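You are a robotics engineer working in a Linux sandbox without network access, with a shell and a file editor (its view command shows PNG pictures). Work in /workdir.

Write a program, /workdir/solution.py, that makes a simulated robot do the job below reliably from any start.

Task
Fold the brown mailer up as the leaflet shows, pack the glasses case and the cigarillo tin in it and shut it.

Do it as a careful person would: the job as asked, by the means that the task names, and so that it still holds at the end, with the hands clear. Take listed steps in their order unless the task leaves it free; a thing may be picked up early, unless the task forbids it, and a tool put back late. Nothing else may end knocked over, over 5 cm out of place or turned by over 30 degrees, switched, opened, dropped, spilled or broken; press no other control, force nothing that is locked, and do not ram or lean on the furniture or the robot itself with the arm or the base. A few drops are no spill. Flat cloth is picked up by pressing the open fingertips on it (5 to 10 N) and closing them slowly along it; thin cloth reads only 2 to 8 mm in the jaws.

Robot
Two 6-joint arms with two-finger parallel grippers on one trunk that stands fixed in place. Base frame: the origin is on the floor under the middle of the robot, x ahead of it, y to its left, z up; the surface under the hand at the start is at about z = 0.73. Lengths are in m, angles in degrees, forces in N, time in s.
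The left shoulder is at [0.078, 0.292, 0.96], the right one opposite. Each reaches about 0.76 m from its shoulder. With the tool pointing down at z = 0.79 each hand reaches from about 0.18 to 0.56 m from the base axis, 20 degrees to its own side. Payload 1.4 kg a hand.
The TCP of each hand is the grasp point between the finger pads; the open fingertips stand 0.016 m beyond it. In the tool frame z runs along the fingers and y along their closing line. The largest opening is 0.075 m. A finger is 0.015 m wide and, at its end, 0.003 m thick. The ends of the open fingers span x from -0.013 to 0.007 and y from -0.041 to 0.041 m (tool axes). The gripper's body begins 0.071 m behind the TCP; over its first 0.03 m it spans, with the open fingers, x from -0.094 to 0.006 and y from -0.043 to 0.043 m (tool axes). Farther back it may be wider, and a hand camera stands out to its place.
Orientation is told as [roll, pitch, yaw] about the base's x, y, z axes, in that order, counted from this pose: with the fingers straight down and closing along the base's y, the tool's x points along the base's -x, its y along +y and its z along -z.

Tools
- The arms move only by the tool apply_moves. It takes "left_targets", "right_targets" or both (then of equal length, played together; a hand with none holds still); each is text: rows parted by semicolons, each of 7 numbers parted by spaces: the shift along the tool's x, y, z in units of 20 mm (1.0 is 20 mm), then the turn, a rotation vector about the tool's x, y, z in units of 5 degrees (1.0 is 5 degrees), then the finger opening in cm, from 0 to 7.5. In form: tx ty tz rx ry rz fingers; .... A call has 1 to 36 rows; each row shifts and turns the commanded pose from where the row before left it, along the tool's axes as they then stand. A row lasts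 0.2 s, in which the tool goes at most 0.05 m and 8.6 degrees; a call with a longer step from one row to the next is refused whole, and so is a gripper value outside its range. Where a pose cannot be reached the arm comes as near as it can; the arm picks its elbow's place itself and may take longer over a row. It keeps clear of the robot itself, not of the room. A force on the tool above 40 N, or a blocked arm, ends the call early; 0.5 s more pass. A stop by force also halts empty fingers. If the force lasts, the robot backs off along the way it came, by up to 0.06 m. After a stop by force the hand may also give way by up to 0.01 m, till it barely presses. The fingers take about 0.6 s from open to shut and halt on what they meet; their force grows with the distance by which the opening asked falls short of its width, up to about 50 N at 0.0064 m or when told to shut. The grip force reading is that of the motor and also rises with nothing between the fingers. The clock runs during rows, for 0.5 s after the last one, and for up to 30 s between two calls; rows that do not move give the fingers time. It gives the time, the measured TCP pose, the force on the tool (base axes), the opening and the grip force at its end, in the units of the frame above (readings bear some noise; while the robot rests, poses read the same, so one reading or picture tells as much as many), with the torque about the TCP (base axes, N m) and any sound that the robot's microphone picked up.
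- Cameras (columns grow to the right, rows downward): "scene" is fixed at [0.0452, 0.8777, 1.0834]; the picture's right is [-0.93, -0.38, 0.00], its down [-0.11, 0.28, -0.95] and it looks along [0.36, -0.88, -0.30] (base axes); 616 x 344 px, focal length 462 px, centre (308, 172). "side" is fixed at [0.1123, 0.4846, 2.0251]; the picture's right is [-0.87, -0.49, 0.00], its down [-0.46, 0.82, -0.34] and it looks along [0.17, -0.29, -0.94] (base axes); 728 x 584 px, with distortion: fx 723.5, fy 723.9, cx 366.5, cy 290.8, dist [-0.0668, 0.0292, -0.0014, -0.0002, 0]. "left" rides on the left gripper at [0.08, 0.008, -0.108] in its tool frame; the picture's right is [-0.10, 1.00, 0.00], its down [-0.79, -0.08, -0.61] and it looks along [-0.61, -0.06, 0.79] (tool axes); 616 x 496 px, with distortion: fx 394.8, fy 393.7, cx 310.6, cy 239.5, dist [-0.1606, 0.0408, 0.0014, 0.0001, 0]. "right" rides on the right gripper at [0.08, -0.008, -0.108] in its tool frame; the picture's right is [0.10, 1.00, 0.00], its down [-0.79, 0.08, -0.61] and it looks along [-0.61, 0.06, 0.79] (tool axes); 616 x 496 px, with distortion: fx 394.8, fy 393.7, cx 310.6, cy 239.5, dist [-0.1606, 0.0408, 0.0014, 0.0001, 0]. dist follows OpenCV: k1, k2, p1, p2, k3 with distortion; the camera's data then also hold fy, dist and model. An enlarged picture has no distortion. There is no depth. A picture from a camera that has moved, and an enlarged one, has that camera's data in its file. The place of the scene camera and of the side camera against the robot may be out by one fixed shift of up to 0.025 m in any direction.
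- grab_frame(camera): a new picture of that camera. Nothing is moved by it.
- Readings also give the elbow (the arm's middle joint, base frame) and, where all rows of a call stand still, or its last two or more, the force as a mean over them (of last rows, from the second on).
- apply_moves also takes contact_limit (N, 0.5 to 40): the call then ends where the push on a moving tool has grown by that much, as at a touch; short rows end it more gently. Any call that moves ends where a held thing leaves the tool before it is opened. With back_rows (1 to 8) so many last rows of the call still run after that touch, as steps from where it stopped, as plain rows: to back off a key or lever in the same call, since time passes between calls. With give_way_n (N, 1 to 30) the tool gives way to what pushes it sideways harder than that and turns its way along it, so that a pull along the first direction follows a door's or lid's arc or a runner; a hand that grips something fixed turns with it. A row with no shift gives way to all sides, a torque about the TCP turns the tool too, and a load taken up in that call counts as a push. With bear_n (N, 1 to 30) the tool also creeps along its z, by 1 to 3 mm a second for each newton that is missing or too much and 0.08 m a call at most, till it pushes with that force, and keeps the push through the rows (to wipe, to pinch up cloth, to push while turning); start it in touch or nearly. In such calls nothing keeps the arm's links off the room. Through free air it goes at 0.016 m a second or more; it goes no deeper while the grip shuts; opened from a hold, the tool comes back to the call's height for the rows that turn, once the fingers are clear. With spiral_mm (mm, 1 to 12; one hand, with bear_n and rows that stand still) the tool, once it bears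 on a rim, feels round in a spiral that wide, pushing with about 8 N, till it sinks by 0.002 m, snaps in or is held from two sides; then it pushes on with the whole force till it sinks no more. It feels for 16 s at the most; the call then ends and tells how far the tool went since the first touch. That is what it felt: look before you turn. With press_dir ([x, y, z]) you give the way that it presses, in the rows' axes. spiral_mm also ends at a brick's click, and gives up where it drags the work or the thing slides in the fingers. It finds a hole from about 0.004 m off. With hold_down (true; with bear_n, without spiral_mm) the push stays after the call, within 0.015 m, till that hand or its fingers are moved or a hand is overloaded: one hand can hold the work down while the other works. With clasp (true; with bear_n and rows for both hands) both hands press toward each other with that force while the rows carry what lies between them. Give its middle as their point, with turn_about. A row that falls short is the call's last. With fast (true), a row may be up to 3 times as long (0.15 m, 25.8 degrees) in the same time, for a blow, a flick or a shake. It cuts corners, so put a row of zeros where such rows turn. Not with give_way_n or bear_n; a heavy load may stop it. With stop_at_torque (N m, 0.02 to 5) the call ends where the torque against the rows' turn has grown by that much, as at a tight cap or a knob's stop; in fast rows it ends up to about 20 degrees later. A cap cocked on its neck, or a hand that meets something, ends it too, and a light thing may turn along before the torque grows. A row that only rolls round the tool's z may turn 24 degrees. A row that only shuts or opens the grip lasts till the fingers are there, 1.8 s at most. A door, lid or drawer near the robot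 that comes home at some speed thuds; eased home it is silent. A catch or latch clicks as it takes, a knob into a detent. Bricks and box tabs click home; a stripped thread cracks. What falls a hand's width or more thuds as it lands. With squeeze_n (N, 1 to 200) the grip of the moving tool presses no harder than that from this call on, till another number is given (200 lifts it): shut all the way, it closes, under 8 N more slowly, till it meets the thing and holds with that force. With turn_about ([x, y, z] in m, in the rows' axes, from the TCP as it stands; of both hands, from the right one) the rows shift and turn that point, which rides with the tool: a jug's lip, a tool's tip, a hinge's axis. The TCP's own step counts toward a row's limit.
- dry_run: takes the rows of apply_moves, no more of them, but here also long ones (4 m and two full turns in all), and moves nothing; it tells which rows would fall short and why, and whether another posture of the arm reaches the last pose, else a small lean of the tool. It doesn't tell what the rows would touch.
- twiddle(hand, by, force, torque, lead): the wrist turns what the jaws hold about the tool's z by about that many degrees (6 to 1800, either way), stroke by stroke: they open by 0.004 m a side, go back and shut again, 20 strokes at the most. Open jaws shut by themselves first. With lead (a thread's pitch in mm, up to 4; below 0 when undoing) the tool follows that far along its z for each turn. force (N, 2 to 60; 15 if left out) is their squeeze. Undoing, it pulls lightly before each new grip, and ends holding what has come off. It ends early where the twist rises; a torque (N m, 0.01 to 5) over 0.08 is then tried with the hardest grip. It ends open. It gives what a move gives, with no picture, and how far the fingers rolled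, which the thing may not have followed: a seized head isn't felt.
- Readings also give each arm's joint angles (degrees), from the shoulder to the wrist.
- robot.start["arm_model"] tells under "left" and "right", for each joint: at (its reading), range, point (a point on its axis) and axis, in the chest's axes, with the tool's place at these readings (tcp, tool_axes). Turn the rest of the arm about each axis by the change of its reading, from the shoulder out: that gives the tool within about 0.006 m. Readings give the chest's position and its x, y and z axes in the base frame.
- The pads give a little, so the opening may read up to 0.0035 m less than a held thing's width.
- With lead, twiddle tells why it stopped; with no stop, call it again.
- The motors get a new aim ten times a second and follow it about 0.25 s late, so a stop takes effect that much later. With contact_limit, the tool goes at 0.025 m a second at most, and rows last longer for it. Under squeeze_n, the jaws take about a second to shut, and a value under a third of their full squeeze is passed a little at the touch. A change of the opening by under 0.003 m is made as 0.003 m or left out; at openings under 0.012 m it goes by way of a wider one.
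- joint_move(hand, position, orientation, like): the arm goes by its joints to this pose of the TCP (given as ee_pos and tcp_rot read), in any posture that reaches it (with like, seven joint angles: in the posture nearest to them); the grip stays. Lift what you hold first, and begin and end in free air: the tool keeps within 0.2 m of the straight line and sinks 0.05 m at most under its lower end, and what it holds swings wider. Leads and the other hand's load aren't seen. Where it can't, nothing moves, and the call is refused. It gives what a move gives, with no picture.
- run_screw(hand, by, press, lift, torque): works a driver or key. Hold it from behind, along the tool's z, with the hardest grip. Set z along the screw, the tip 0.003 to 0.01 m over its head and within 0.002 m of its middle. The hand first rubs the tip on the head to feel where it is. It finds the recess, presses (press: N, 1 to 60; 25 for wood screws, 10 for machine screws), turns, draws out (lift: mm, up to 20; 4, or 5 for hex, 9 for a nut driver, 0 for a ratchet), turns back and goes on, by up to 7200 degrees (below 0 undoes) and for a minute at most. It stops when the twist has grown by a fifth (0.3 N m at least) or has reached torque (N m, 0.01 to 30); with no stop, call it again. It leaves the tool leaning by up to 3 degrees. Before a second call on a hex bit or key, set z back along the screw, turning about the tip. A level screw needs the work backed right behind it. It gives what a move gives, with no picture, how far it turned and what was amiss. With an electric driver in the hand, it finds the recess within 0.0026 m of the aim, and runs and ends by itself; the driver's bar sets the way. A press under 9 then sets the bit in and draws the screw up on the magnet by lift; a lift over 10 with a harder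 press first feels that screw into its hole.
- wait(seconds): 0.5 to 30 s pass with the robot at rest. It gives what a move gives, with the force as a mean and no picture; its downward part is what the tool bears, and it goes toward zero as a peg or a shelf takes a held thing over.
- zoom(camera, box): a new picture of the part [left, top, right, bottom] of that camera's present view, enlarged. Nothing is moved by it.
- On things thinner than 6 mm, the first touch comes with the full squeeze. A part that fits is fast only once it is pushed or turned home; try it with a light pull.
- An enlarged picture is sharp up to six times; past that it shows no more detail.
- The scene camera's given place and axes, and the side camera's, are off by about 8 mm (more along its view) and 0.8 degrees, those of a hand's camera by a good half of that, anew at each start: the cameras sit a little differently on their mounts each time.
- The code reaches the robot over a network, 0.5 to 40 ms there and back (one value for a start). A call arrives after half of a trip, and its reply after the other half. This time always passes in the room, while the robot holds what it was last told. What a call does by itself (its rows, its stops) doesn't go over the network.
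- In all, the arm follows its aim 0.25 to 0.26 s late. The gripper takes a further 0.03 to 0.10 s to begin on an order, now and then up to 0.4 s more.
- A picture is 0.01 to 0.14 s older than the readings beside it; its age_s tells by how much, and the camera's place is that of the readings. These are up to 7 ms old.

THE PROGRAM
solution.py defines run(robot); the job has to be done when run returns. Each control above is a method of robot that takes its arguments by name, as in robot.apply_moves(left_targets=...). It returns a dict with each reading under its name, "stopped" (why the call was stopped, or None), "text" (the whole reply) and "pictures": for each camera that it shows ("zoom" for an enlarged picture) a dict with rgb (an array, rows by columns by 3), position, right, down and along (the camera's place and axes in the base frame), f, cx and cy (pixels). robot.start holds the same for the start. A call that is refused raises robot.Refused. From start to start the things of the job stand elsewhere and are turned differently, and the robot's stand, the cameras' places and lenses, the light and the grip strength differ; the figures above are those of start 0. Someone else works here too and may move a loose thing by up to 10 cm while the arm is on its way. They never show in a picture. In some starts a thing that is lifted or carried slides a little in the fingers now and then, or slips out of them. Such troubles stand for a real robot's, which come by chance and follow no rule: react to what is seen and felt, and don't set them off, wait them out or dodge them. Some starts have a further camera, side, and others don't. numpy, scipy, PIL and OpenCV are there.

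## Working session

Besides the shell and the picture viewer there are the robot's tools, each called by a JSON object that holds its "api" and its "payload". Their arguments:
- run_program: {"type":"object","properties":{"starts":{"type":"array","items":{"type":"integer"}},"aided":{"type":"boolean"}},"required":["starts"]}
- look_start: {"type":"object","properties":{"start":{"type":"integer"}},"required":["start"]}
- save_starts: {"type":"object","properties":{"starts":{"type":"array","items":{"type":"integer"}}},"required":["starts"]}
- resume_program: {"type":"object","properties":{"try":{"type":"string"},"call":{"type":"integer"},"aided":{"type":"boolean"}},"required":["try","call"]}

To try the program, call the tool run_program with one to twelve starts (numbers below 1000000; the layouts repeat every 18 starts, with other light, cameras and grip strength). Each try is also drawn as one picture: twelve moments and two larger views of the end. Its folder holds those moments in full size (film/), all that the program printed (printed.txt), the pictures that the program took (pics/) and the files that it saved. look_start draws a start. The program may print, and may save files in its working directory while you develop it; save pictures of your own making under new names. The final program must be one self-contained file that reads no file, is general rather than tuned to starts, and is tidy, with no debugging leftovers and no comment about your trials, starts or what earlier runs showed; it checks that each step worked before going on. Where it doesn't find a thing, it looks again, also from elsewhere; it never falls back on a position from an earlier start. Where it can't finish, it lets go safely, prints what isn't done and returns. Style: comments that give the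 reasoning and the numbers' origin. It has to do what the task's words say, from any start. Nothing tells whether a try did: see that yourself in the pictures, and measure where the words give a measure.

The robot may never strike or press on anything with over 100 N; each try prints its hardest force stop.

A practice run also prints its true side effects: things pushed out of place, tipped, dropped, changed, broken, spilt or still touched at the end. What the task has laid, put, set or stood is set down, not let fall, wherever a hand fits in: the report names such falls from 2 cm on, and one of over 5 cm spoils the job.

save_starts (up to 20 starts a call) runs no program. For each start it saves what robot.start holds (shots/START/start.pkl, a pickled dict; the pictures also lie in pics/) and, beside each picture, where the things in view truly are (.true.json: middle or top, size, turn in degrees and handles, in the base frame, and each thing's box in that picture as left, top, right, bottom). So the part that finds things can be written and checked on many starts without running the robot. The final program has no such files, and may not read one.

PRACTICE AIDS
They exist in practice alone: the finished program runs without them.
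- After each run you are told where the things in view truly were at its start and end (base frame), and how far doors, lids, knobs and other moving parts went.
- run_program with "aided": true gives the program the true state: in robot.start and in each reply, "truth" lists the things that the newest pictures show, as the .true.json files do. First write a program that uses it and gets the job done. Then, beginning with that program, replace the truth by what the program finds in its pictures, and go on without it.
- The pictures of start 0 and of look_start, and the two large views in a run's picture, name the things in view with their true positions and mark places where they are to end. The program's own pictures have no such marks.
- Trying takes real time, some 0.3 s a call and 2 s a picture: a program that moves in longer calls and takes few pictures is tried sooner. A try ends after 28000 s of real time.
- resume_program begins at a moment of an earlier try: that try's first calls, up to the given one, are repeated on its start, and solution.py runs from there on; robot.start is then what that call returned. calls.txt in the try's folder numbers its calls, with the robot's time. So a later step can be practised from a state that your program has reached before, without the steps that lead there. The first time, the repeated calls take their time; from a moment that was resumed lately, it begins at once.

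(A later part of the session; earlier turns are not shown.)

{"api": "run_program", "payload": {"starts": [36,37,38,39,40,41,42,44,45,47,48,50], "aided": true}}

```text
start 36: the program ran to its end; ended at 776 s after 504 calls; force stops 0; side effects: none; picture: runs/059_start36/film.png
truly, at the start (base frame, m): brown mailer middle [0.273, 0.217, 0.731], turned -105.0 degrees; glasses case middle [0.31, -0.233, 0.748], turned -9.0 degrees; brown mailer inside top [0.277, 0.216, 0.733], turned -105.0 degrees; cigarillo tin middle [0.324, -0.147, 0.747], turned -9.0 degrees; brown mailer left back ear middle [0.394, 0.31, 0.731], turned to 0.0 degrees (shut 90.0, open 0.0); brown mailer back wall middle [0.363, 0.193, 0.731], turned to -0.0 degrees (shut 90.0, open 0.0); brown mailer left lid wing middle [0.481, 0.277, 0.731], turned to 0.0 degrees (shut 90.0, open 0.0); brown mailer left outer wall middle [0.308, 0.345, 0.731], turned to -0.0 degrees (shut 90.0, open 0.0); brown mailer lid middle [0.451, 0.169, 0.731], turned to -0.0 degrees (shut 90.0, open 0.0); brown mailer right inner wall middle [0.219, 0.017, 0.731], turned to 0.0 degrees (shut 90.0, open 0.0); brown mailer left wall top middle [0.318, 0.381, 0.731], turned to 0.0 degrees (shut 90.0, open 0.0); brown mailer right wall top middle [0.229, 0.053, 0.731], turned to 0.0 degrees (shut 90.0, open 0.0); brown mailer right back ear middle [0.33, 0.076, 0.731], turned to 0.0 degrees (shut 90.0, open 0.0); brown mailer right outer wall middle [0.239, 0.089, 0.731], turned to -0.0 degrees (shut 90.0, open 0.0); brown mailer left inner wall middle [0.327, 0.416, 0.731], turned to 0.0 degrees (shut 90.0, open 0.0); grey parts board middle [0.317, -0.191, 0.734], turned -9.0 degrees
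truly, at the end (base frame, m): brown mailer middle [0.373, 0.175, 0.731], turned -86.0 degrees; glasses case middle [0.368, 0.174, 0.743], turned 94.0 degrees; brown mailer inside top [0.377, 0.175, 0.733], turned -86.0 degrees; cigarillo tin middle [0.367, 0.171, 0.763], turned 94.0 degrees; brown mailer left wall top middle [0.366, 0.27, 0.8], turned to 83.6 degrees (shut 90.0, open 0.0); grey parts board middle [0.317, -0.191, 0.734], turned -9.0 degrees; brown mailer left front ear middle [0.333, 0.267, 0.764], turned to 89.5 degrees (shut 90.0, open 0.0); brown mailer left outer wall middle [0.366, 0.273, 0.766], turned to 89.6 degrees (shut 90.0, open 0.0); brown mailer left inner wall middle [0.366, 0.266, 0.767], turned to 95.8 degrees (shut 90.0, open 0.0); brown mailer left lid wing middle [0.368, 0.258, 0.772], turned to 97.6 degrees (shut 90.0, open 0.0); brown mailer left back ear middle [0.398, 0.272, 0.764], turned to 89.5 degrees (shut 90.0, open 0.0); brown mailer lid middle [0.374, 0.175, 0.797], turned to 91.4 degrees (shut 90.0, open 0.0); brown mailer front wall middle [0.314, 0.17, 0.765], turned to 89.3 degrees (shut 90.0, open 0.0); brown mailer tuck flap middle [0.317, 0.17, 0.764], turned to 88.2 degrees (shut 90.0, open 0.0); brown mailer back wall middle [0.432, 0.179, 0.766], turned to 90.8 degrees (shut 90.0, open 0.0); brown mailer right wall top middle [0.381, 0.08, 0.8], turned to 89.4 degrees (shut 90.0, open 0.0)
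truly, parts that move: brown mailer left back ear turns from 90 (shut) to 0 (open) degrees: 0 at the start, 0 to 155.1 on the way, 89.5 at the end; brown mailer back wall turns from 90 (shut) to 0 (open) degrees: -0 at the start, -0.4 to 91.1 on the way, 90.8 at the end; brown mailer left lid wing turns from 90 (shut) to 0 (open) degrees: 0 at the start, 0 to 172 on the way, 97.6 at the end; brown mailer left outer wall turns from 90 (shut) to 0 (open) degrees: -0 at the start, -0 to 90 on the way, 89.6 at the end; brown mailer lid turns from 90 (shut) to 0 (open) degrees: -0 at the start, -2.9 to 91.5 on the way, 91.4 at the end; brown mailer right inner wall turns from 90 (shut) to 0 (open) degrees: 0 at the start, 0 to 106.6 on the way, 90 at the end; brown mailer left wall top turns from 90 (shut) to 0 (open) degrees: 0 at the start, 0 to 93.7 on the way, 83.6 at the end; brown mailer right wall top turns from 90 (shut) to 0 (open) degrees: 0 at the start, 0 to 100 on the way, 89.4 at the end
170.3 #122 TROUBLE the panel did not come up
END 776 s

start 37: the program ran to its end; ended at 815 s after 520 calls; force stops 0; side effects: none; picture: runs/059_start37/film.png
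truly, at the start (base frame, m): brown mailer middle [0.31, 0.297, 0.731], turned -62.0 degrees; glasses case middle [0.345, -0.119, 0.748], turned 66.0 degrees; brown mailer inside top [0.313, 0.299, 0.733], turned -62.0 degrees; cigarillo tin middle [0.265, -0.083, 0.747], turned 66.0 degrees; brown mailer front wall middle [0.228, 0.253, 0.731], turned to 0.0 degrees (shut 90.0, open 0.0); brown mailer back wall middle [0.392, 0.341, 0.731], turned to -0.0 degrees (shut 90.0, open 0.0); brown mailer right front ear middle [0.287, 0.146, 0.731], turned to -0.0 degrees (shut 90.0, open 0.0); brown mailer right outer wall middle [0.373, 0.18, 0.731], turned to -0.0 degrees (shut 90.0, open 0.0); grey parts board middle [0.306, -0.101, 0.734], turned 66.0 degrees; brown mailer left outer wall middle [0.247, 0.413, 0.731], turned to -0.0 degrees (shut 90.0, open 0.0); brown mailer right back ear middle [0.448, 0.233, 0.731], turned to 0.0 degrees (shut 90.0, open 0.0); brown mailer left front ear middle [0.172, 0.36, 0.731], turned to -0.0 degrees (shut 90.0, open 0.0); brown mailer left back ear middle [0.333, 0.447, 0.731], turned to 0.0 degrees (shut 90.0, open 0.0); brown mailer right wall top middle [0.39, 0.147, 0.731], turned to 0.0 degrees (shut 90.0, open 0.0); brown mailer right inner wall middle [0.408, 0.115, 0.731], turned to 0.0 degrees (shut 90.0, open 0.0); brown mailer left wall top middle [0.229, 0.446, 0.731], turned to 0.0 degrees (shut 90.0, open 0.0)
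truly, at the end (base frame, m): brown mailer middle [0.376, 0.169, 0.731], turned -89.0 degrees; cigarillo tin middle [0.37, 0.171, 0.763], turned 91.0 degrees; brown mailer left wall top middle [0.374, 0.265, 0.8], turned to 83.8 degrees (shut 90.0, open 0.0); brown mailer left front ear middle [0.341, 0.264, 0.764], turned to 89.5 degrees (shut 90.0, open 0.0); brown mailer left outer wall middle [0.374, 0.268, 0.766], turned to 89.6 degrees (shut 90.0, open 0.0); brown mailer left inner wall middle [0.374, 0.261, 0.767], turned to 95.6 degrees (shut 90.0, open 0.0); brown mailer left lid wing middle [0.376, 0.253, 0.772], turned to 97.8 degrees (shut 90.0, open 0.0); brown mailer left back ear middle [0.407, 0.265, 0.764], turned to 89.5 degrees (shut 90.0, open 0.0); grey parts board middle [0.306, -0.101, 0.734], turned 66.0 degrees; brown mailer lid middle [0.377, 0.169, 0.797], turned to 91.4 degrees (shut 90.0, open 0.0); brown mailer front wall middle [0.317, 0.168, 0.765], turned to 89.4 degrees (shut 90.0, open 0.0); brown mailer tuck flap middle [0.32, 0.168, 0.764], turned to 88.2 degrees (shut 90.0, open 0.0); brown mailer back wall middle [0.435, 0.171, 0.766], turned to 90.8 degrees (shut 90.0, open 0.0); brown mailer right wall top middle [0.378, 0.074, 0.8], turned to 89.1 degrees (shut 90.0, open 0.0); brown mailer right front ear middle [0.345, 0.074, 0.764], turned to 89.5 degrees (shut 90.0, open 0.0); brown mailer right outer wall middle [0.378, 0.071, 0.766], turned to 89.6 degrees (shut 90.0, open 0.0)
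truly, parts that move: brown mailer front wall turns from 90 (shut) to 0 (open) degrees: 0 at the start, 0 to 147.4 on the way, 89.4 at the end; brown mailer back wall turns from 90 (shut) to 0 (open) degrees: -0 at the start, -0.1 to 91.2 on the way, 90.8 at the end; brown mailer right front ear turns from 90 (shut) to 0 (open) degrees: -0 at the start, -29.1 to 153.1 on the way, 89.5 at the end; brown mailer right outer wall turns from 90 (shut) to 0 (open) degrees: -0 at the start, -0 to 90.4 on the way, 89.6 at the end; brown mailer left outer wall turns from 90 (shut) to 0 (open) degrees: -0 at the start, -0 to 90.2 on the way, 89.6 at the end; brown mailer right back ear turns from 90 (shut) to 0 (open) degrees: 0 at the start, 0 to 157.9 on the way, 89.5 at the end; brown mailer left front ear turns from 90 (shut) to 0 (open) degrees: -0 at the start, -24.9 to 152.5 on the way, 89.5 at the end; brown mailer left back ear turns from 90 (shut) to 0 (open) degrees: 0 at the start, 0 to 151.5 on the way, 89.5 at the end
END 815 s

start 38: the program ran to its end; ended at 780 s after 507 calls; force stops 0; side effects: none; picture: runs/059_start38/film.png
truly, at the start (base frame, m): brown mailer middle [0.346, 0.14, 0.731], turned -106.0 degrees; glasses case middle [0.405, -0.208, 0.748], turned -117.0 degrees; brown mailer inside top [0.35, 0.138, 0.733], turned -106.0 degrees; cigarillo tin middle [0.483, -0.248, 0.747], turned -117.0 degrees; brown mailer right front ear middle [0.224, 0.048, 0.731], turned to -0.0 degrees (shut 90.0, open 0.0); brown mailer front wall middle [0.257, 0.165, 0.731], turned to 0.0 degrees (shut 90.0, open 0.0); brown mailer right outer wall middle [0.309, 0.012, 0.731], turned to -0.0 degrees (shut 90.0, open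 0.0); brown mailer right wall top middle [0.299, -0.024, 0.731], turned to 0.0 degrees (shut 90.0, open 0.0); brown mailer right inner wall middle [0.289, -0.059, 0.731], turned to 0.0 degrees (shut 90.0, open 0.0); brown mailer right back ear middle [0.4, -0.002, 0.731], turned to 0.0 degrees (shut 90.0, open 0.0); brown mailer back wall middle [0.435, 0.114, 0.731], turned to -0.0 degrees (shut 90.0, open 0.0); brown mailer left front ear middle [0.291, 0.281, 0.731], turned to -0.0 degrees (shut 90.0, open 0.0); brown mailer left outer wall middle [0.383, 0.267, 0.731], turned to -0.0 degrees (shut 90.0, open 0.0); brown mailer left back ear middle [0.468, 0.231, 0.731], turned to 0.0 degrees (shut 90.0, open 0.0); brown mailer left wall top middle [0.393, 0.303, 0.731], turned to 0.0 degrees (shut 90.0, open 0.0); brown mailer right lid wing middle [0.492, -0.02, 0.731], turned to 0.0 degrees (shut 90.0, open 0.0)
truly, at the end (base frame, m): brown mailer middle [0.373, 0.165, 0.731], turned -87.0 degrees; glasses case middle [0.368, 0.168, 0.743], turned -87.0 degrees; brown mailer inside top [0.377, 0.165, 0.733], turned -87.0 degrees; cigarillo tin middle [0.365, 0.164, 0.763], turned -87.0 degrees; brown mailer left wall top middle [0.367, 0.26, 0.8], turned to 85.3 degrees (shut 90.0, open 0.0); brown mailer left front ear middle [0.334, 0.258, 0.764], turned to 89.5 degrees (shut 90.0, open 0.0); brown mailer left outer wall middle [0.367, 0.263, 0.766], turned to 89.6 degrees (shut 90.0, open 0.0); brown mailer left inner wall middle [0.367, 0.256, 0.767], turned to 94.0 degrees (shut 90.0, open 0.0); brown mailer left lid wing middle [0.369, 0.248, 0.772], turned to 97.5 degrees (shut 90.0, open 0.0); brown mailer left back ear middle [0.399, 0.261, 0.764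], turned to 89.5 degrees (shut 90.0, open 0.0); grey parts board middle [0.443, -0.228, 0.734], turned -117.0 degrees; brown mailer lid middle [0.373, 0.165, 0.797], turned to 91.4 degrees (shut 90.0, open 0.0); brown mailer front wall middle [0.313, 0.161, 0.765], turned to 89.4 degrees (shut 90.0, open 0.0); brown mailer tuck flap middle [0.316, 0.161, 0.764], turned to 88.2 degrees (shut 90.0, open 0.0); brown mailer back wall middle [0.431, 0.168, 0.766], turned to 90.9 degrees (shut 90.0, open 0.0); brown mailer right wall top middle [0.378, 0.07, 0.8], turned to 89.3 degrees (shut 90.0, open 0.0)
truly, parts that move: brown mailer right front ear turns from 90 (shut) to 0 (open) degrees: -0 at the start, -25.4 to 152.6 on the way, 89.5 at the end; brown mailer front wall turns from 90 (shut) to 0 (open) degrees: 0 at the start, 0 to 145.7 on the way, 89.4 at the end; brown mailer right outer wall turns from 90 (shut) to 0 (open) degrees: -0 at the start, -0 to 90.4 on the way, 89.6 at the end; brown mailer right wall top turns from 90 (shut) to 0 (open) degrees: 0 at the start, 0 to 94.7 on the way, 89.3 at the end; brown mailer right inner wall turns from 90 (shut) to 0 (open) degrees: 0 at the start, 0 to 102.9 on the way, 90.1 at the end; brown mailer right back ear turns from 90 (shut) to 0 (open) degrees: 0 at the start, 0 to 155.6 on the way, 89.5 at the end; brown mailer back wall turns from 90 (shut) to 0 (open) degrees: -0 at the start, -0 to 92.3 on the way, 90.9 at the end; brown mailer left front ear turns from 90 (shut) to 0 (open) degrees: -0 at the start, -19.7 to 152 on the way, 89.5 at the end
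172.7 #122 TROUBLE the panel did not come up
END 780 s

start 39: the program ran to its end; ended at 780 s after 513 calls; force stops 0; side effects: none; picture: runs/059_start39/film.png
truly, at the start (base frame, m): brown mailer middle [0.435, 0.188, 0.731], turned -98.0 degrees; glasses case middle [0.507, -0.205, 0.748], turned 166.0 degrees; brown mailer inside top [0.439, 0.188, 0.733], turned -98.0 degrees; cigarillo tin middle [0.485, -0.29, 0.747], turned 166.0 degrees; brown mailer front wall middle [0.343, 0.202, 0.731], turned to 0.0 degrees (shut 90.0, open 0.0); brown mailer right front ear middle [0.326, 0.082, 0.731], turned to -0.0 degrees (shut 90.0, open 0.0); brown mailer right outer wall middle [0.415, 0.057, 0.731], turned to -0.0 degrees (shut 90.0, open 0.0); brown mailer right wall top middle [0.41, 0.02, 0.731], turned to 0.0 degrees (shut 90.0, open 0.0); brown mailer back wall middle [0.527, 0.175, 0.731], turned to -0.0 degrees (shut 90.0, open 0.0); brown mailer right inner wall middle [0.405, -0.016, 0.731], turned to 0.0 degrees (shut 90.0, open 0.0); brown mailer left front ear middle [0.362, 0.322, 0.731], turned to -0.0 degrees (shut 90.0, open 0.0); brown mailer right back ear middle [0.508, 0.055, 0.731], turned to 0.0 degrees (shut 90.0, open 0.0); brown mailer left outer wall middle [0.454, 0.319, 0.731], turned to -0.0 degrees (shut 90.0, open 0.0); brown mailer left wall top middle [0.46, 0.356, 0.731], turned to 0.0 degrees (shut 90.0, open 0.0); brown mailer left back ear middle [0.543, 0.295, 0.731], turned to 0.0 degrees (shut 90.0, open 0.0); brown mailer lid middle [0.617, 0.161, 0.731], turned to -0.0 degrees (shut 90.0, open 0.0)
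truly, at the end (base frame, m): brown mailer middle [0.395, 0.165, 0.731], turned -92.0 degrees; glasses case middle [0.389, 0.162, 0.743], turned -92.0 degrees; cigarillo tin middle [0.389, 0.17, 0.763], turned -92.0 degrees; brown mailer left lid wing middle [0.46, 0.275, 0.857], turned to 0.2 degrees (shut 90.0, open 0.0); brown mailer left wall top middle [0.399, 0.26, 0.8], turned to 80.3 degrees (shut 90.0, open 0.0); brown mailer left front ear middle [0.366, 0.261, 0.764], turned to 89.5 degrees (shut 90.0, open 0.0); brown mailer left outer wall middle [0.399, 0.263, 0.766], turned to 89.7 degrees (shut 90.0, open 0.0); brown mailer left inner wall middle [0.398, 0.256, 0.767], turned to 99.1 degrees (shut 90.0, open 0.0); brown mailer tuck flap middle [0.431, 0.163, 0.931], turned to 56.7 degrees (shut 90.0, open 0.0); brown mailer left back ear middle [0.431, 0.259, 0.764], turned to 89.5 degrees (shut 90.0, open 0.0); grey parts board middle [0.496, -0.246, 0.734], turned 166.0 degrees; brown mailer lid middle [0.456, 0.162, 0.857], turned to -0.4 degrees (shut 90.0, open 0.0); brown mailer front wall middle [0.336, 0.167, 0.765], turned to 89.4 degrees (shut 90.0, open 0.0); brown mailer back wall middle [0.454, 0.163, 0.766], turned to 89.5 degrees (shut 90.0, open 0.0); brown mailer right lid wing middle [0.427, 0.08, 0.858], turned to 98.3 degrees (shut 90.0, open 0.0); brown mailer right wall top middle [0.391, 0.07, 0.8], turned to 89.3 degrees (shut 90.0, open 0.0)
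truly, parts that move: brown mailer front wall turns from 90 (shut) to 0 (open) degrees: 0 at the start, 0 to 147.2 on the way, 89.4 at the end; brown mailer right front ear turns from 90 (shut) to 0 (open) degrees: -0 at the start, -27.9 to 153.6 on the way, 89.5 at the end; brown mailer right outer wall turns from 90 (shut) to 0 (open) degrees: -0 at the start, -0 to 90.4 on the way, 89.6 at the end; brown mailer right wall top turns from 90 (shut) to 0 (open) degrees: 0 at the start, 0 to 99.5 on the way, 89.3 at the end; brown mailer back wall turns from 90 (shut) to 0 (open) degrees: -0 at the start, -0.3 to 89.5 on the way, 89.5 at the end; brown mailer right inner wall turns from 90 (shut) to 0 (open) degrees: 0 at the start, 0 to 109 on the way, 90.1 at the end; brown mailer left front ear turns from 90 (shut) to 0 (open) degrees: -0 at the start, -23.5 to 152.8 on the way, 89.5 at the end; brown mailer right back ear turns from 90 (shut) to 0 (open) degrees: 0 at the start, 0 to 155.7 on the way, 89.5 at the end
552.5 #351 TROUBLE stopped in row 10 (right hand): the held thing left the tool; the commanded pose is now th
710.4 #465 TROUBLE the left arm cannot reach [0.5 0.3 0.9]
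730.4 #479 TROUBLE the left arm cannot reach [0.5 0.3 0.9]
748.3 #493 TROUBLE the left arm cannot reach [0.5 0.3 0.9]
Not done: fold the left wing (the left arm cannot reach [0.5 0.3 0.9]).
END 780 s

start 40: the program ran to its end; ended at 745 s after 476 calls; force stops 0; side effects: none; picture: runs/059_start40/film.png
truly, at the start (base frame, m): brown mailer middle [0.401, 0.142, 0.731], turned -122.0 degrees; glasses case middle [0.486, -0.202, 0.748], turned 176.0 degrees; brown mailer inside top [0.405, 0.14, 0.733], turned -122.0 degrees; cigarillo tin middle [0.479, -0.29, 0.747], turned 176.0 degrees; grey parts board middle [0.482, -0.245, 0.734], turned 176.0 degrees; brown mailer right front ear middle [0.259, 0.088, 0.731], turned to -0.0 degrees (shut 90.0, open 0.0); brown mailer right lid wing middle [0.498, -0.052, 0.731], turned to 0.0 degrees (shut 90.0, open 0.0); brown mailer right inner wall middle [0.292, -0.033, 0.731], turned to 0.0 degrees (shut 90.0, open 0.0); brown mailer right outer wall middle [0.331, 0.029, 0.731], turned to -0.0 degrees (shut 90.0, open 0.0); brown mailer right back ear middle [0.414, -0.01, 0.731], turned to 0.0 degrees (shut 90.0, open 0.0); brown mailer right wall top middle [0.311, -0.002, 0.731], turned to 0.0 degrees (shut 90.0, open 0.0); brown mailer front wall middle [0.323, 0.191, 0.731], turned to 0.0 degrees (shut 90.0, open 0.0); brown mailer back wall middle [0.48, 0.092, 0.731], turned to -0.0 degrees (shut 90.0, open 0.0); brown mailer left front ear middle [0.388, 0.293, 0.731], turned to -0.0 degrees (shut 90.0, open 0.0); brown mailer lid middle [0.558, 0.044, 0.731], turned to -0.0 degrees (shut 90.0, open 0.0); brown mailer left outer wall middle [0.472, 0.254, 0.731], turned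 to -0.0 degrees (shut 90.0, open 0.0)
truly, at the end (base frame, m): brown mailer middle [0.384, 0.169, 0.731], turned -85.0 degrees; glasses case middle [0.378, 0.173, 0.743], turned -85.0 degrees; brown mailer inside top [0.388, 0.17, 0.733], turned -85.0 degrees; cigarillo tin middle [0.379, 0.164, 0.763], turned -85.0 degrees; brown mailer left wall top middle [0.375, 0.264, 0.8], turned to 87.8 degrees (shut 90.0, open 0.0); brown mailer left front ear middle [0.342, 0.261, 0.764], turned to 89.5 degrees (shut 90.0, open 0.0); brown mailer left outer wall middle [0.375, 0.267, 0.766], turned to 89.6 degrees (shut 90.0, open 0.0); brown mailer left inner wall middle [0.376, 0.26, 0.766], turned to 91.6 degrees (shut 90.0, open 0.0); brown mailer left lid wing middle [0.377, 0.253, 0.772], turned to 97.5 degrees (shut 90.0, open 0.0); brown mailer left back ear middle [0.407, 0.267, 0.764], turned to 89.5 degrees (shut 90.0, open 0.0); grey parts board middle [0.483, -0.245, 0.734], turned 176.0 degrees; brown mailer lid middle [0.384, 0.169, 0.797], turned to 91.3 degrees (shut 90.0, open 0.0); brown mailer front wall middle [0.325, 0.164, 0.765], turned to 89.3 degrees (shut 90.0, open 0.0); brown mailer tuck flap middle [0.328, 0.164, 0.764], turned to 88.4 degrees (shut 90.0, open 0.0); brown mailer back wall middle [0.442, 0.175, 0.766], turned to 91.0 degrees (shut 90.0, open 0.0); brown mailer right wall top middle [0.393, 0.074, 0.8], turned to 89.3 degrees (shut 90.0, open 0.0)
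truly, parts that move: brown mailer right front ear turns from 90 (shut) to 0 (open) degrees: -0 at the start, -40.2 to 153.5 on the way, 89.5 at the end; brown mailer right lid wing turns from 90 (shut) to 0 (open) degrees: 0 at the start, 0 to 172 on the way, 97.8 at the end; brown mailer right inner wall turns from 90 (shut) to 0 (open) degrees: 0 at the start, 0 to 109.7 on the way, 90.1 at the end; brown mailer right outer wall turns from 90 (shut) to 0 (open) degrees: -0 at the start, -0 to 90.4 on the way, 89.6 at the end; brown mailer right back ear turns from 90 (shut) to 0 (open) degrees: 0 at the start, 0 to 158 on the way, 89.5 at the end; brown mailer right wall top turns from 90 (shut) to 0 (open) degrees: 0 at the start, 0 to 98.7 on the way, 89.3 at the end; brown mailer front wall turns from 90 (shut) to 0 (open) degrees: 0 at the start, 0 to 150 on the way, 89.3 at the end; brown mailer back wall turns from 90 (shut) to 0 (open) degrees: -0 at the start, -0.4 to 91.6 on the way, 91 at the end
END 745 s

start 41: the program ran to its end; ended at 753 s after 504 calls; force stops 0; side effects: none; picture: runs/059_start41/film.png
truly, at the start (base frame, m): brown mailer middle [0.439, 0.089, 0.731], turned -53.0 degrees; glasses case middle [0.565, -0.232, 0.748], turned 145.0 degrees; brown mailer inside top [0.442, 0.091, 0.733], turned -53.0 degrees; cigarillo tin middle [0.514, -0.304, 0.747], turned 145.0 degrees; brown mailer front wall middle [0.365, 0.033, 0.731], turned to 0.0 degrees (shut 90.0, open 0.0); brown mailer left front ear middle [0.293, 0.131, 0.731], turned to -0.0 degrees (shut 90.0, open 0.0); brown mailer left outer wall middle [0.359, 0.195, 0.731], turned to -0.0 degrees (shut 90.0, open 0.0); brown mailer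 left wall top middle [0.337, 0.224, 0.731], turned to -0.0 degrees (shut 90.0, open 0.0); brown mailer right front ear middle [0.439, -0.063, 0.731], turned to -0.0 degrees (shut 90.0, open 0.0); brown mailer left inner wall middle [0.315, 0.254, 0.731], turned to -0.0 degrees (shut 90.0, open 0.0); brown mailer back wall middle [0.514, 0.145, 0.731], turned to -0.0 degrees (shut 90.0, open 0.0); brown mailer left back ear middle [0.439, 0.241, 0.731], turned to 0.0 degrees (shut 90.0, open 0.0); brown mailer right outer wall middle [0.519, -0.017, 0.731], turned to -0.0 degrees (shut 90.0, open 0.0); brown mailer right wall top middle [0.541, -0.047, 0.731], turned to 0.0 degrees (shut 90.0, open 0.0); brown mailer right back ear middle [0.585, 0.047, 0.731], turned to 0.0 degrees (shut 90.0, open 0.0); brown mailer right inner wall middle [0.563, -0.077, 0.731], turned to 0.0 degrees (shut 90.0, open 0.0)
truly, at the end (base frame, m): brown mailer middle [0.383, 0.172, 0.731], turned -94.0 degrees; glasses case middle [0.38, 0.173, 0.743], turned -93.0 degrees; brown mailer inside top [0.387, 0.172, 0.733], turned -94.0 degrees; cigarillo tin middle [0.382, 0.173, 0.763], turned -94.0 degrees; brown mailer left lid wing middle [0.45, 0.281, 0.857], turned to 0.4 degrees (shut 90.0, open 0.0); brown mailer left wall top middle [0.389, 0.267, 0.8], turned to 87.7 degrees (shut 90.0, open 0.0); brown mailer left front ear middle [0.357, 0.269, 0.764], turned to 89.5 degrees (shut 90.0, open 0.0); brown mailer left outer wall middle [0.389, 0.271, 0.766], turned to 89.6 degrees (shut 90.0, open 0.0); brown mailer left inner wall middle [0.389, 0.264, 0.766], turned to 91.7 degrees (shut 90.0, open 0.0); brown mailer tuck flap middle [0.419, 0.17, 0.931], turned to 57.0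 degrees (shut 90.0, open 0.0); brown mailer left back ear middle [0.422, 0.265, 0.764], turned to 89.5 degrees (shut 90.0, open 0.0); brown mailer lid middle [0.443, 0.169, 0.857], turned to -0.4 degrees (shut 90.0, open 0.0); brown mailer front wall middle [0.324, 0.176, 0.765], turned to 90.2 degrees (shut 90.0, open 0.0); grey parts board middle [0.54, -0.267, 0.734], turned 145.0 degrees; brown mailer back wall middle [0.442, 0.169, 0.766], turned to 89.6 degrees (shut 90.0, open 0.0); brown mailer right lid wing middle [0.413, 0.087, 0.858], turned to 97.9 degrees (shut 90.0, open 0.0)
truly, parts that move: brown mailer front wall turns from 90 (shut) to 0 (open) degrees: 0 at the start, 0 to 145.3 on the way, 90.2 at the end; brown mailer left front ear turns from 90 (shut) to 0 (open) degrees: -0 at the start, -18 to 152.3 on the way, 89.5 at the end; brown mailer left outer wall turns from 90 (shut) to 0 (open) degrees: -0 at the start, -0 to 89.8 on the way, 89.6 at the end; brown mailer left wall top turns from 90 (shut) to 0 (open) degrees: -0 at the start, -0 to 98.2 on the way, 87.7 at the end; brown mailer right front ear turns from 90 (shut) to 0 (open) degrees: -0 at the start, -24.2 to 152 on the way, 89.5 at the end; brown mailer left inner wall turns from 90 (shut) to 0 (open) degrees: -0 at the start, -0 to 105.3 on the way, 91.7 at the end; brown mailer back wall turns from 90 (shut) to 0 (open) degrees: -0 at the start, -0.1 to 92.3 on the way, 89.6 at the end; brown mailer left back ear turns from 90 (shut) to 0 (open) degrees: 0 at the start, 0 to 155.3 on the way, 89.5 at the end
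680.2 #456 TROUBLE the left arm cannot reach [0.5 0.4 0.9]
700.7 #470 TROUBLE the left arm cannot reach [0.5 0.3 0.9]
720.0 #484 TROUBLE the left arm cannot reach [0.5 0.4 0.9]
Not done: fold the left wing (there is no free way for the left arm).
END 753 s

start 42: the program ran to its end; ended at 282 s after 206 calls; force stops 0; side effects: none; picture: runs/059_start42/film.png
truly, at the start (base frame, m): brown mailer middle [0.341, 0.135, 0.731], turned -54.0 degrees; glasses case middle [0.458, -0.284, 0.748], turned 150.0 degrees; brown mailer inside top [0.344, 0.137, 0.733], turned -54.0 degrees; cigarillo tin middle [0.413, -0.36, 0.747], turned 150.0 degrees; brown mailer front wall middle [0.266, 0.081, 0.731], turned to 0.0 degrees (shut 90.0, open 0.0); brown mailer left front ear middle [0.196, 0.18, 0.731], turned to -0.0 degrees (shut 90.0, open 0.0); brown mailer left outer wall middle [0.264, 0.242, 0.731], turned to -0.0 degrees (shut 90.0, open 0.0); brown mailer right front ear middle [0.337, -0.017, 0.731], turned to -0.0 degrees (shut 90.0, open 0.0); brown mailer left wall top middle [0.242, 0.273, 0.731], turned to 0.0 degrees (shut 90.0, open 0.0); brown mailer back wall middle [0.417, 0.189, 0.731], turned to -0.0 degrees (shut 90.0, open 0.0); brown mailer right outer wall middle [0.418, 0.027, 0.731], turned to -0.0 degrees (shut 90.0, open 0.0); brown mailer left inner wall middle [0.22, 0.303, 0.731], turned to 0.0 degrees (shut 90.0, open 0.0); brown mailer left back ear middle [0.345, 0.287, 0.731], turned to 0.0 degrees (shut 90.0, open 0.0); brown mailer right wall top middle [0.44, -0.003, 0.731], turned to 0.0 degrees (shut 90.0, open 0.0); brown mailer right back ear middle [0.486, 0.09, 0.731], turned to 0.0 degrees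 (shut 90.0, open 0.0); grey parts board middle [0.436, -0.321, 0.734], turned 150.0 degrees
truly, at the end (base frame, m): brown mailer middle [0.369, 0.167, 0.732], turned -93.0 degrees; glasses case middle [0.458, -0.284, 0.748], turned 150.0 degrees; brown mailer inside top [0.373, 0.167, 0.733], turned -93.0 degrees; cigarillo tin middle [0.413, -0.36, 0.747], turned 150.0 degrees; brown mailer left inner wall middle [0.379, 0.373, 0.732], turned to -0.0 degrees (shut 90.0, open 0.0); brown mailer left wall top middle [0.377, 0.336, 0.732], turned to -0.0 degrees (shut 90.0, open 0.0); brown mailer left front ear middle [0.283, 0.292, 0.732], turned to 0.0 degrees (shut 90.0, open 0.0); brown mailer left outer wall middle [0.375, 0.299, 0.732], turned to 0.0 degrees (shut 90.0, open 0.0); grey parts board middle [0.436, -0.321, 0.734], turned 150.0 degrees; brown mailer left back ear middle [0.465, 0.259, 0.758], turned to 86.4 degrees (shut 90.0, open 0.0); brown mailer right inner wall middle [0.36, -0.04, 0.732], turned to 0.0 degrees (shut 90.0, open 0.0); brown mailer front wall middle [0.277, 0.171, 0.732], turned to 0.0 degrees (shut 90.0, open 0.0); brown mailer right wall top middle [0.362, -0.003, 0.732], turned to 0.0 degrees (shut 90.0, open 0.0); brown mailer right outer wall middle [0.364, 0.034, 0.732], turned to 0.1 degrees (shut 90.0, open 0.0); brown mailer right front ear middle [0.272, 0.05, 0.732], turned to 0.2 degrees (shut 90.0, open 0.0); brown mailer left lid wing middle [0.559, 0.271, 0.732], turned to 0.0 degrees (shut 90.0, open 0.0)
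truly, parts that move: brown mailer front wall turns from 90 (shut) to 0 (open) degrees: 0 at the start, 0 to 0.1 on the way, 0 at the end; brown mailer left front ear turns from 90 (shut) to 0 (open) degrees: -0 at the start, -0 to -0 on the way, 0 at the end; brown mailer left outer wall turns from 90 (shut) to 0 (open) degrees: -0 at the start, -0 to -0 on the way, 0 at the end; brown mailer right front ear turns from 90 (shut) to 0 (open) degrees: -0 at the start, -0 to 0.2 on the way, 0.2 at the end; brown mailer left wall top turns from 90 (shut) to 0 (open) degrees: 0 at the start, 0 to 0 on the way, -0 at the end; brown mailer back wall turns from 90 (shut) to 0 (open) degrees: -0 at the start, -0.3 to -0 on the way, -0 at the end; brown mailer right outer wall turns from 90 (shut) to 0 (open) degrees: -0 at the start, -0 to 0.3 on the way, 0.1 at the end; brown mailer left inner wall turns from 90 (shut) to 0 (open) degrees: 0 at the start, 0 to 0 on the way, -0 at the end
168.6 #118 TROUBLE the panel did not come up
200.2 #145 TROUBLE the panel did not come up
232.2 #173 TROUBLE the panel did not come up
Not done: raise the front wall (the panel did not come up).
END 282 s

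start 44: the program ran to its end; ended at 295 s after 213 calls; force stops 0; side effects: none; picture: runs/059_start44/film.png
truly, at the start (base frame, m): brown mailer middle [0.428, 0.015, 0.731], turned -116.0 degrees; glasses case middle [0.537, -0.331, 0.748], turned 76.0 degrees; brown mailer inside top [0.431, 0.013, 0.733], turned -116.0 degrees; cigarillo tin middle [0.452, -0.31, 0.747], turned 76.0 degrees; brown mailer front wall middle [0.344, 0.055, 0.731], turned to 0.0 degrees (shut 90.0, open 0.0); brown mailer left front ear middle [0.399, 0.164, 0.731], turned to -0.0 degrees (shut 90.0, open 0.0); grey parts board middle [0.496, -0.321, 0.734], turned 76.0 degrees; brown mailer right front ear middle [0.292, -0.054, 0.731], turned to -0.0 degrees (shut 90.0, open 0.0); brown mailer right inner wall middle [0.337, -0.171, 0.731], turned to 0.0 degrees (shut 90.0, open 0.0); brown mailer left outer wall middle [0.486, 0.134, 0.731], turned to -0.0 degrees (shut 90.0, open 0.0); brown mailer right wall top middle [0.353, -0.138, 0.731], turned to 0.0 degrees (shut 90.0, open 0.0); brown mailer right outer wall middle [0.369, -0.104, 0.731], turned to -0.0 degrees (shut 90.0, open 0.0); brown mailer right back ear middle [0.457, -0.135, 0.731], turned to 0.0 degrees (shut 90.0, open 0.0); brown mailer left wall top middle [0.502, 0.167, 0.731], turned to 0.0 degrees (shut 90.0, open 0.0); brown mailer back wall middle [0.511, -0.026, 0.731], turned to -0.0 degrees (shut 90.0, open 0.0); brown mailer right lid wing middle [0.544, -0.167, 0.731], turned to 0.0 degrees (shut 90.0, open 0.0)
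truly, at the end (base frame, m): brown mailer middle [0.382, 0.165, 0.732], turned -91.0 degrees; glasses case middle [0.537, -0.331, 0.748], turned 76.0 degrees; brown mailer inside top [0.386, 0.165, 0.733], turned -91.0 degrees; cigarillo tin middle [0.452, -0.31, 0.747], turned 76.0 degrees; brown mailer left inner wall middle [0.387, 0.371, 0.732], turned to 0.0 degrees (shut 90.0, open 0.0); brown mailer left wall top middle [0.386, 0.334, 0.732], turned to 0.0 degrees (shut 90.0, open 0.0); brown mailer left front ear middle [0.293, 0.288, 0.732], turned to 0.0 degrees (shut 90.0, open 0.0); brown mailer left outer wall middle [0.385, 0.297, 0.732], turned to 0.0 degrees (shut 90.0, open 0.0); grey parts board middle [0.496, -0.321, 0.734], turned 76.0 degrees; brown mailer left back ear middle [0.475, 0.258, 0.758], turned to 88.8 degrees (shut 90.0, open 0.0); brown mailer right inner wall middle [0.376, -0.042, 0.732], turned to -0.0 degrees (shut 90.0, open 0.0); brown mailer front wall middle [0.289, 0.167, 0.732], turned to 0.0 degrees (shut 90.0, open 0.0); brown mailer right wall top middle [0.377, -0.005, 0.732], turned to -0.0 degrees (shut 90.0, open 0.0); brown mailer right outer wall middle [0.378, 0.032, 0.732], turned to 0.2 degrees (shut 90.0, open 0.0); brown mailer right front ear middle [0.287, 0.046, 0.732], turned to 0.3 degrees (shut 90.0, open 0.0); brown mailer left lid wing middle [0.569, 0.272, 0.732], turned to 0.0 degrees (shut 90.0, open 0.0)
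truly, parts that move: brown mailer front wall turns from 90 (shut) to 0 (open) degrees: 0 at the start, 0 to 0.2 on the way, 0 at the end; brown mailer left front ear turns from 90 (shut) to 0 (open) degrees: -0 at the start, -0 to -0 on the way, 0 at the end; brown mailer right front ear turns from 90 (shut) to 0 (open) degrees: -0 at the start, -0 to 0.3 on the way, 0.3 at the end; brown mailer right inner wall turns from 90 (shut) to 0 (open) degrees: 0 at the start, 0 to 0 on the way, -0 at the end; brown mailer left outer wall turns from 90 (shut) to 0 (open) degrees: -0 at the start, -0 to -0 on the way, 0 at the end; brown mailer right wall top turns from 90 (shut) to 0 (open) degrees: 0 at the start, 0 to 0 on the way, -0 at the end; brown mailer right outer wall turns from 90 (shut) to 0 (open) degrees: -0 at the start, -0 to 0.4 on the way, 0.2 at the end; brown mailer right back ear turns from 90 (shut) to 0 (open) degrees: 0 at the start, 0 to 154.1 on the way, 87.1 at the end
177.8 #124 TROUBLE the panel did not come up
210.4 #151 TROUBLE the panel did not come up
244.0 #180 TROUBLE the panel did not come up
Not done: raise the front wall (the panel did not come up).
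END 295 s

start 45: the program ran to its end; ended at 689 s after 425 calls; force stops 0; side effects: none; picture: runs/059_start45/film.png
truly, at the start (base frame, m): brown mailer middle [0.404, 0.283, 0.731], turned -102.0 degrees; glasses case middle [0.397, -0.123, 0.748], turned -107.0 degrees; brown mailer inside top [0.408, 0.282, 0.733], turned -102.0 degrees; cigarillo tin middle [0.481, -0.149, 0.747], turned -107.0 degrees; brown mailer right front ear middle [0.289, 0.184, 0.731], turned to -0.0 degrees (shut 90.0, open 0.0); brown mailer right outer wall middle [0.376, 0.153, 0.731], turned to -0.0 degrees (shut 90.0, open 0.0); brown mailer right wall top middle [0.368, 0.117, 0.731], turned to 0.0 degrees (shut 90.0, open 0.0); brown mailer front wall middle [0.313, 0.302, 0.731], turned to 0.0 degrees (shut 90.0, open 0.0); brown mailer right inner wall middle [0.36, 0.081, 0.731], turned to 0.0 degrees (shut 90.0, open 0.0); brown mailer right back ear middle [0.468, 0.145, 0.731], turned to 0.0 degrees (shut 90.0, open 0.0); brown mailer back wall middle [0.495, 0.263, 0.731], turned to -0.0 degrees (shut 90.0, open 0.0); brown mailer left front ear middle [0.34, 0.421, 0.731], turned to -0.0 degrees (shut 90.0, open 0.0); grey parts board middle [0.438, -0.135, 0.734], turned -107.0 degrees; brown mailer left outer wall middle [0.432, 0.412, 0.731], turned to -0.0 degrees (shut 90.0, open 0.0); brown mailer right lid wing middle [0.561, 0.134, 0.731], turned to 0.0 degrees (shut 90.0, open 0.0); brown mailer left wall top middle [0.44, 0.449, 0.731], turned to 0.0 degrees (shut 90.0, open 0.0)
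truly, at the end (base frame, m): brown mailer middle [0.319, 0.171, 0.769], turned -95.0 degrees; glasses case middle [0.397, -0.123, 0.748], turned -107.0 degrees; brown mailer inside top [0.323, 0.17, 0.768], turned -95.0 degrees; cigarillo tin middle [0.481, -0.149, 0.747], turned -107.0 degrees; brown mailer left front ear middle [0.296, 0.294, 0.838], turned to -12.8 degrees (shut 90.0, open 0.0); brown mailer left inner wall middle [0.369, 0.35, 0.81], turned to 7.3 degrees (shut 90.0, open 0.0); brown mailer left wall top middle [0.347, 0.335, 0.785], turned to 39.7 degrees (shut 90.0, open 0.0); brown mailer left outer wall middle [0.336, 0.301, 0.776], turned to 15.3 degrees (shut 90.0, open 0.0); brown mailer front wall middle [0.291, 0.173, 0.836], turned to 81.0 degrees (shut 90.0, open 0.0); brown mailer left back ear middle [0.405, 0.261, 0.758], turned to 85.3 degrees (shut 90.0, open 0.0); grey parts board middle [0.438, -0.135, 0.734], turned -107.0 degrees; brown mailer right inner wall middle [0.35, 0.005, 0.824], turned to 60.5 degrees (shut 90.0, open 0.0); brown mailer right wall top middle [0.328, 0.009, 0.797], turned to -0.3 degrees (shut 90.0, open 0.0); brown mailer left lid wing middle [0.499, 0.268, 0.732], turned to 0.0 degrees (shut 90.0, open 0.0); brown mailer right outer wall middle [0.319, 0.042, 0.783], turned to 30.3 degrees (shut 90.0, open 0.0); brown mailer right front ear middle [0.305, 0.074, 0.822], turned to 84.3 degrees (shut 90.0, open 0.0)
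truly, parts that move: brown mailer right front ear turns from 90 (shut) to 0 (open) degrees: -0 at the start, -22.6 to 150.9 on the way, 84.3 at the end; brown mailer right outer wall turns from 90 (shut) to 0 (open) degrees: -0 at the start, -0 to 92.5 on the way, 30.3 at the end; brown mailer right wall top turns from 90 (shut) to 0 (open) degrees: 0 at the start, -4.4 to 72.7 on the way, -0.3 at the end; brown mailer front wall turns from 90 (shut) to 0 (open) degrees: 0 at the start, 0 to 144.7 on the way, 81 at the end; brown mailer right inner wall turns from 90 (shut) to 0 (open) degrees: 0 at the start, 0 to 124.2 on the way, 60.5 at the end; brown mailer right back ear turns from 90 (shut) to 0 (open) degrees: 0 at the start, 0 to 161.2 on the way, 91.4 at the end; brown mailer back wall turns from 90 (shut) to 0 (open) degrees: -0 at the start, -0 to 92.3 on the way, 35.9 at the end; brown mailer left front ear turns from 90 (shut) to 0 (open) degrees: -0 at the start, -18.6 to -0 on the way, -12.8 at the end
216.9 #136 TROUBLE the left hand has missed its grip
Not done: raise the back wall and roll the right side (the mailer is not where it was).
END 689 s

start 47: the program ran to its end; ended at 854 s after 556 calls; force stops 0; side effects: none; picture: runs/059_start47/film.png
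truly, at the start (base frame, m): brown mailer middle [0.306, 0.027, 0.731], turned -104.0 degrees; glasses case middle [0.404, -0.417, 0.748], turned -29.0 degrees; brown mailer inside top [0.31, 0.026, 0.733], turned -104.0 degrees; cigarillo tin middle [0.446, -0.34, 0.747], turned -29.0 degrees; grey parts board middle [0.424, -0.38, 0.734], turned -29.0 degrees; brown mailer right inner wall middle [0.258, -0.174, 0.731], turned to 0.0 degrees (shut 90.0, open 0.0); brown mailer left inner wall middle [0.355, 0.228, 0.731], turned to 0.0 degrees (shut 90.0, open 0.0); brown mailer right back ear middle [0.367, -0.113, 0.731], turned to 0.0 degrees (shut 90.0, open 0.0); brown mailer right lid wing middle [0.459, -0.126, 0.731], turned to 0.0 degrees (shut 90.0, open 0.0); brown mailer right wall top middle [0.266, -0.138, 0.731], turned to 0.0 degrees (shut 90.0, open 0.0); brown mailer left wall top middle [0.347, 0.192, 0.731], turned to 0.0 degrees (shut 90.0, open 0.0); brown mailer right outer wall middle [0.275, -0.102, 0.731], turned to -0.0 degrees (shut 90.0, open 0.0); brown mailer left outer wall middle [0.338, 0.156, 0.731], turned to -0.0 degrees (shut 90.0, open 0.0); brown mailer left front ear middle [0.246, 0.166, 0.731], turned to -0.0 degrees (shut 90.0, open 0.0); yellow napkin middle [0.487, 0.692, 0.753], its own corners [[0.474, 0.702, 0.737], [0.523, 0.627, 0.735], [0.492, 0.656, 0.776], [0.5, 0.744, 0.735]], 15% lying open; brown mailer left back ear middle [0.424, 0.123, 0.731], turned to 0.0 degrees (shut 90.0, open 0.0)
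truly, at the end (base frame, m): brown mailer middle [0.37, 0.171, 0.731], turned -90.0 degrees; glasses case middle [0.365, 0.171, 0.743], turned 91.0 degrees; brown mailer inside top [0.374, 0.171, 0.733], turned -90.0 degrees; cigarillo tin middle [0.363, 0.17, 0.763], turned 91.0 degrees; brown mailer left wall top middle [0.369, 0.266, 0.8], turned to 87.4 degrees (shut 90.0, open 0.0); brown mailer left front ear middle [0.336, 0.266, 0.764], turned to 89.5 degrees (shut 90.0, open 0.0); brown mailer left outer wall middle [0.369, 0.269, 0.766], turned to 89.6 degrees (shut 90.0, open 0.0); brown mailer left inner wall middle [0.369, 0.262, 0.766], turned to 92.0 degrees (shut 90.0, open 0.0); brown mailer left lid wing middle [0.371, 0.254, 0.772], turned to 97.7 degrees (shut 90.0, open 0.0); brown mailer left back ear middle [0.401, 0.266, 0.764], turned to 89.5 degrees (shut 90.0, open 0.0); grey parts board middle [0.424, -0.38, 0.734], turned -29.0 degrees; brown mailer lid middle [0.37, 0.171, 0.797], turned to 91.4 degrees (shut 90.0, open 0.0); brown mailer front wall middle [0.31, 0.17, 0.765], turned to 89.4 degrees (shut 90.0, open 0.0); brown mailer tuck flap middle [0.313, 0.171, 0.764], turned to 88.2 degrees (shut 90.0, open 0.0); brown mailer back wall middle [0.428, 0.171, 0.766], turned to 90.8 degrees (shut 90.0, open 0.0); brown mailer right wall top middle [0.37, 0.076, 0.8], turned to 80.0 degrees (shut 90.0, open 0.0)
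truly, parts that move: brown mailer right inner wall turns from 90 (shut) to 0 (open) degrees: 0 at the start, 0 to 114.8 on the way, 99.3 at the end; brown mailer left inner wall turns from 90 (shut) to 0 (open) degrees: 0 at the start, 0 to 100.1 on the way, 92 at the end; brown mailer right back ear turns from 90 (shut) to 0 (open) degrees: 0 at the start, 0 to 150.9 on the way, 89.5 at the end; brown mailer right lid wing turns from 90 (shut) to 0 (open) degrees: 0 at the start, 0 to 172 on the way, 98 at the end; brown mailer right wall top turns from 90 (shut) to 0 (open) degrees: 0 at the start, 0 to 98.7 on the way, 80 at the end; brown mailer left wall top turns from 90 (shut) to 0 (open) degrees: 0 at the start, 0 to 98.2 on the way, 87.4 at the end; brown mailer right outer wall turns from 90 (shut) to 0 (open) degrees: -0 at the start, -0 to 90.4 on the way, 89.7 at the end; brown mailer left outer wall turns from 90 (shut) to 0 (open) degrees: -0 at the start, -0 to 90.2 on the way, 89.6 at the end
END 854 s

start 48: the program ran to its end; ended at 833 s after 546 calls; force stops 0; side effects: none; picture: runs/059_start48/film.png
truly, at the start (base frame, m): brown mailer middle [0.449, 0.151, 0.731], turned -64.0 degrees; glasses case middle [0.588, -0.322, 0.748], turned 140.0 degrees; brown mailer inside top [0.453, 0.152, 0.733], turned -64.0 degrees; cigarillo tin middle [0.532, -0.39, 0.747], turned 140.0 degrees; brown mailer left inner wall middle [0.36, 0.337, 0.731], turned to 0.0 degrees (shut 90.0, open 0.0); brown mailer left wall top middle [0.375, 0.304, 0.731], turned to 0.0 degrees (shut 90.0, open 0.0); brown mailer left outer wall middle [0.392, 0.27, 0.731], turned to -0.0 degrees (shut 90.0, open 0.0); brown mailer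 left front ear middle [0.314, 0.22, 0.731], turned to -0.0 degrees (shut 90.0, open 0.0); brown mailer left back ear middle [0.479, 0.3, 0.731], turned to 0.0 degrees (shut 90.0, open 0.0); brown mailer left lid wing middle [0.567, 0.332, 0.731], turned to 0.0 degrees (shut 90.0, open 0.0); brown mailer front wall middle [0.365, 0.11, 0.731], turned to 0.0 degrees (shut 90.0, open 0.0); grey parts board middle [0.561, -0.355, 0.734], turned 140.0 degrees; brown mailer back wall middle [0.533, 0.191, 0.731], turned to -0.0 degrees (shut 90.0, open 0.0)
truly, at the end (base frame, m): brown mailer middle [0.38, 0.176, 0.731], turned -87.0 degrees; glasses case middle [0.376, 0.18, 0.743], turned -87.0 degrees; brown mailer inside top [0.384, 0.177, 0.733], turned -87.0 degrees; cigarillo tin middle [0.376, 0.177, 0.763], turned -88.0 degrees; brown mailer left wall top middle [0.376, 0.271, 0.8], turned to 88.8 degrees (shut 90.0, open 0.0); brown mailer left front ear middle [0.343, 0.27, 0.764], turned to 89.5 degrees (shut 90.0, open 0.0); brown mailer left outer wall middle [0.375, 0.275, 0.766], turned to 89.6 degrees (shut 90.0, open 0.0); brown mailer left inner wall middle [0.376, 0.268, 0.766], turned to 90.6 degrees (shut 90.0, open 0.0); brown mailer left lid wing middle [0.378, 0.26, 0.772], turned to 97.6 degrees (shut 90.0, open 0.0); brown mailer left back ear middle [0.408, 0.273, 0.764], turned to 89.5 degrees (shut 90.0, open 0.0); brown mailer lid middle [0.381, 0.176, 0.797], turned to 91.4 degrees (shut 90.0, open 0.0); brown mailer front wall middle [0.321, 0.173, 0.765], turned to 89.4 degrees (shut 90.0, open 0.0); brown mailer tuck flap middle [0.324, 0.174, 0.764], turned to 88.2 degrees (shut 90.0, open 0.0); brown mailer back wall middle [0.439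, 0.179, 0.766], turned to 90.8 degrees (shut 90.0, open 0.0); grey parts board middle [0.561, -0.355, 0.734], turned 140.0 degrees; brown mailer right wall top middle [0.385, 0.081, 0.8], turned to 80.1 degrees (shut 90.0, open 0.0)
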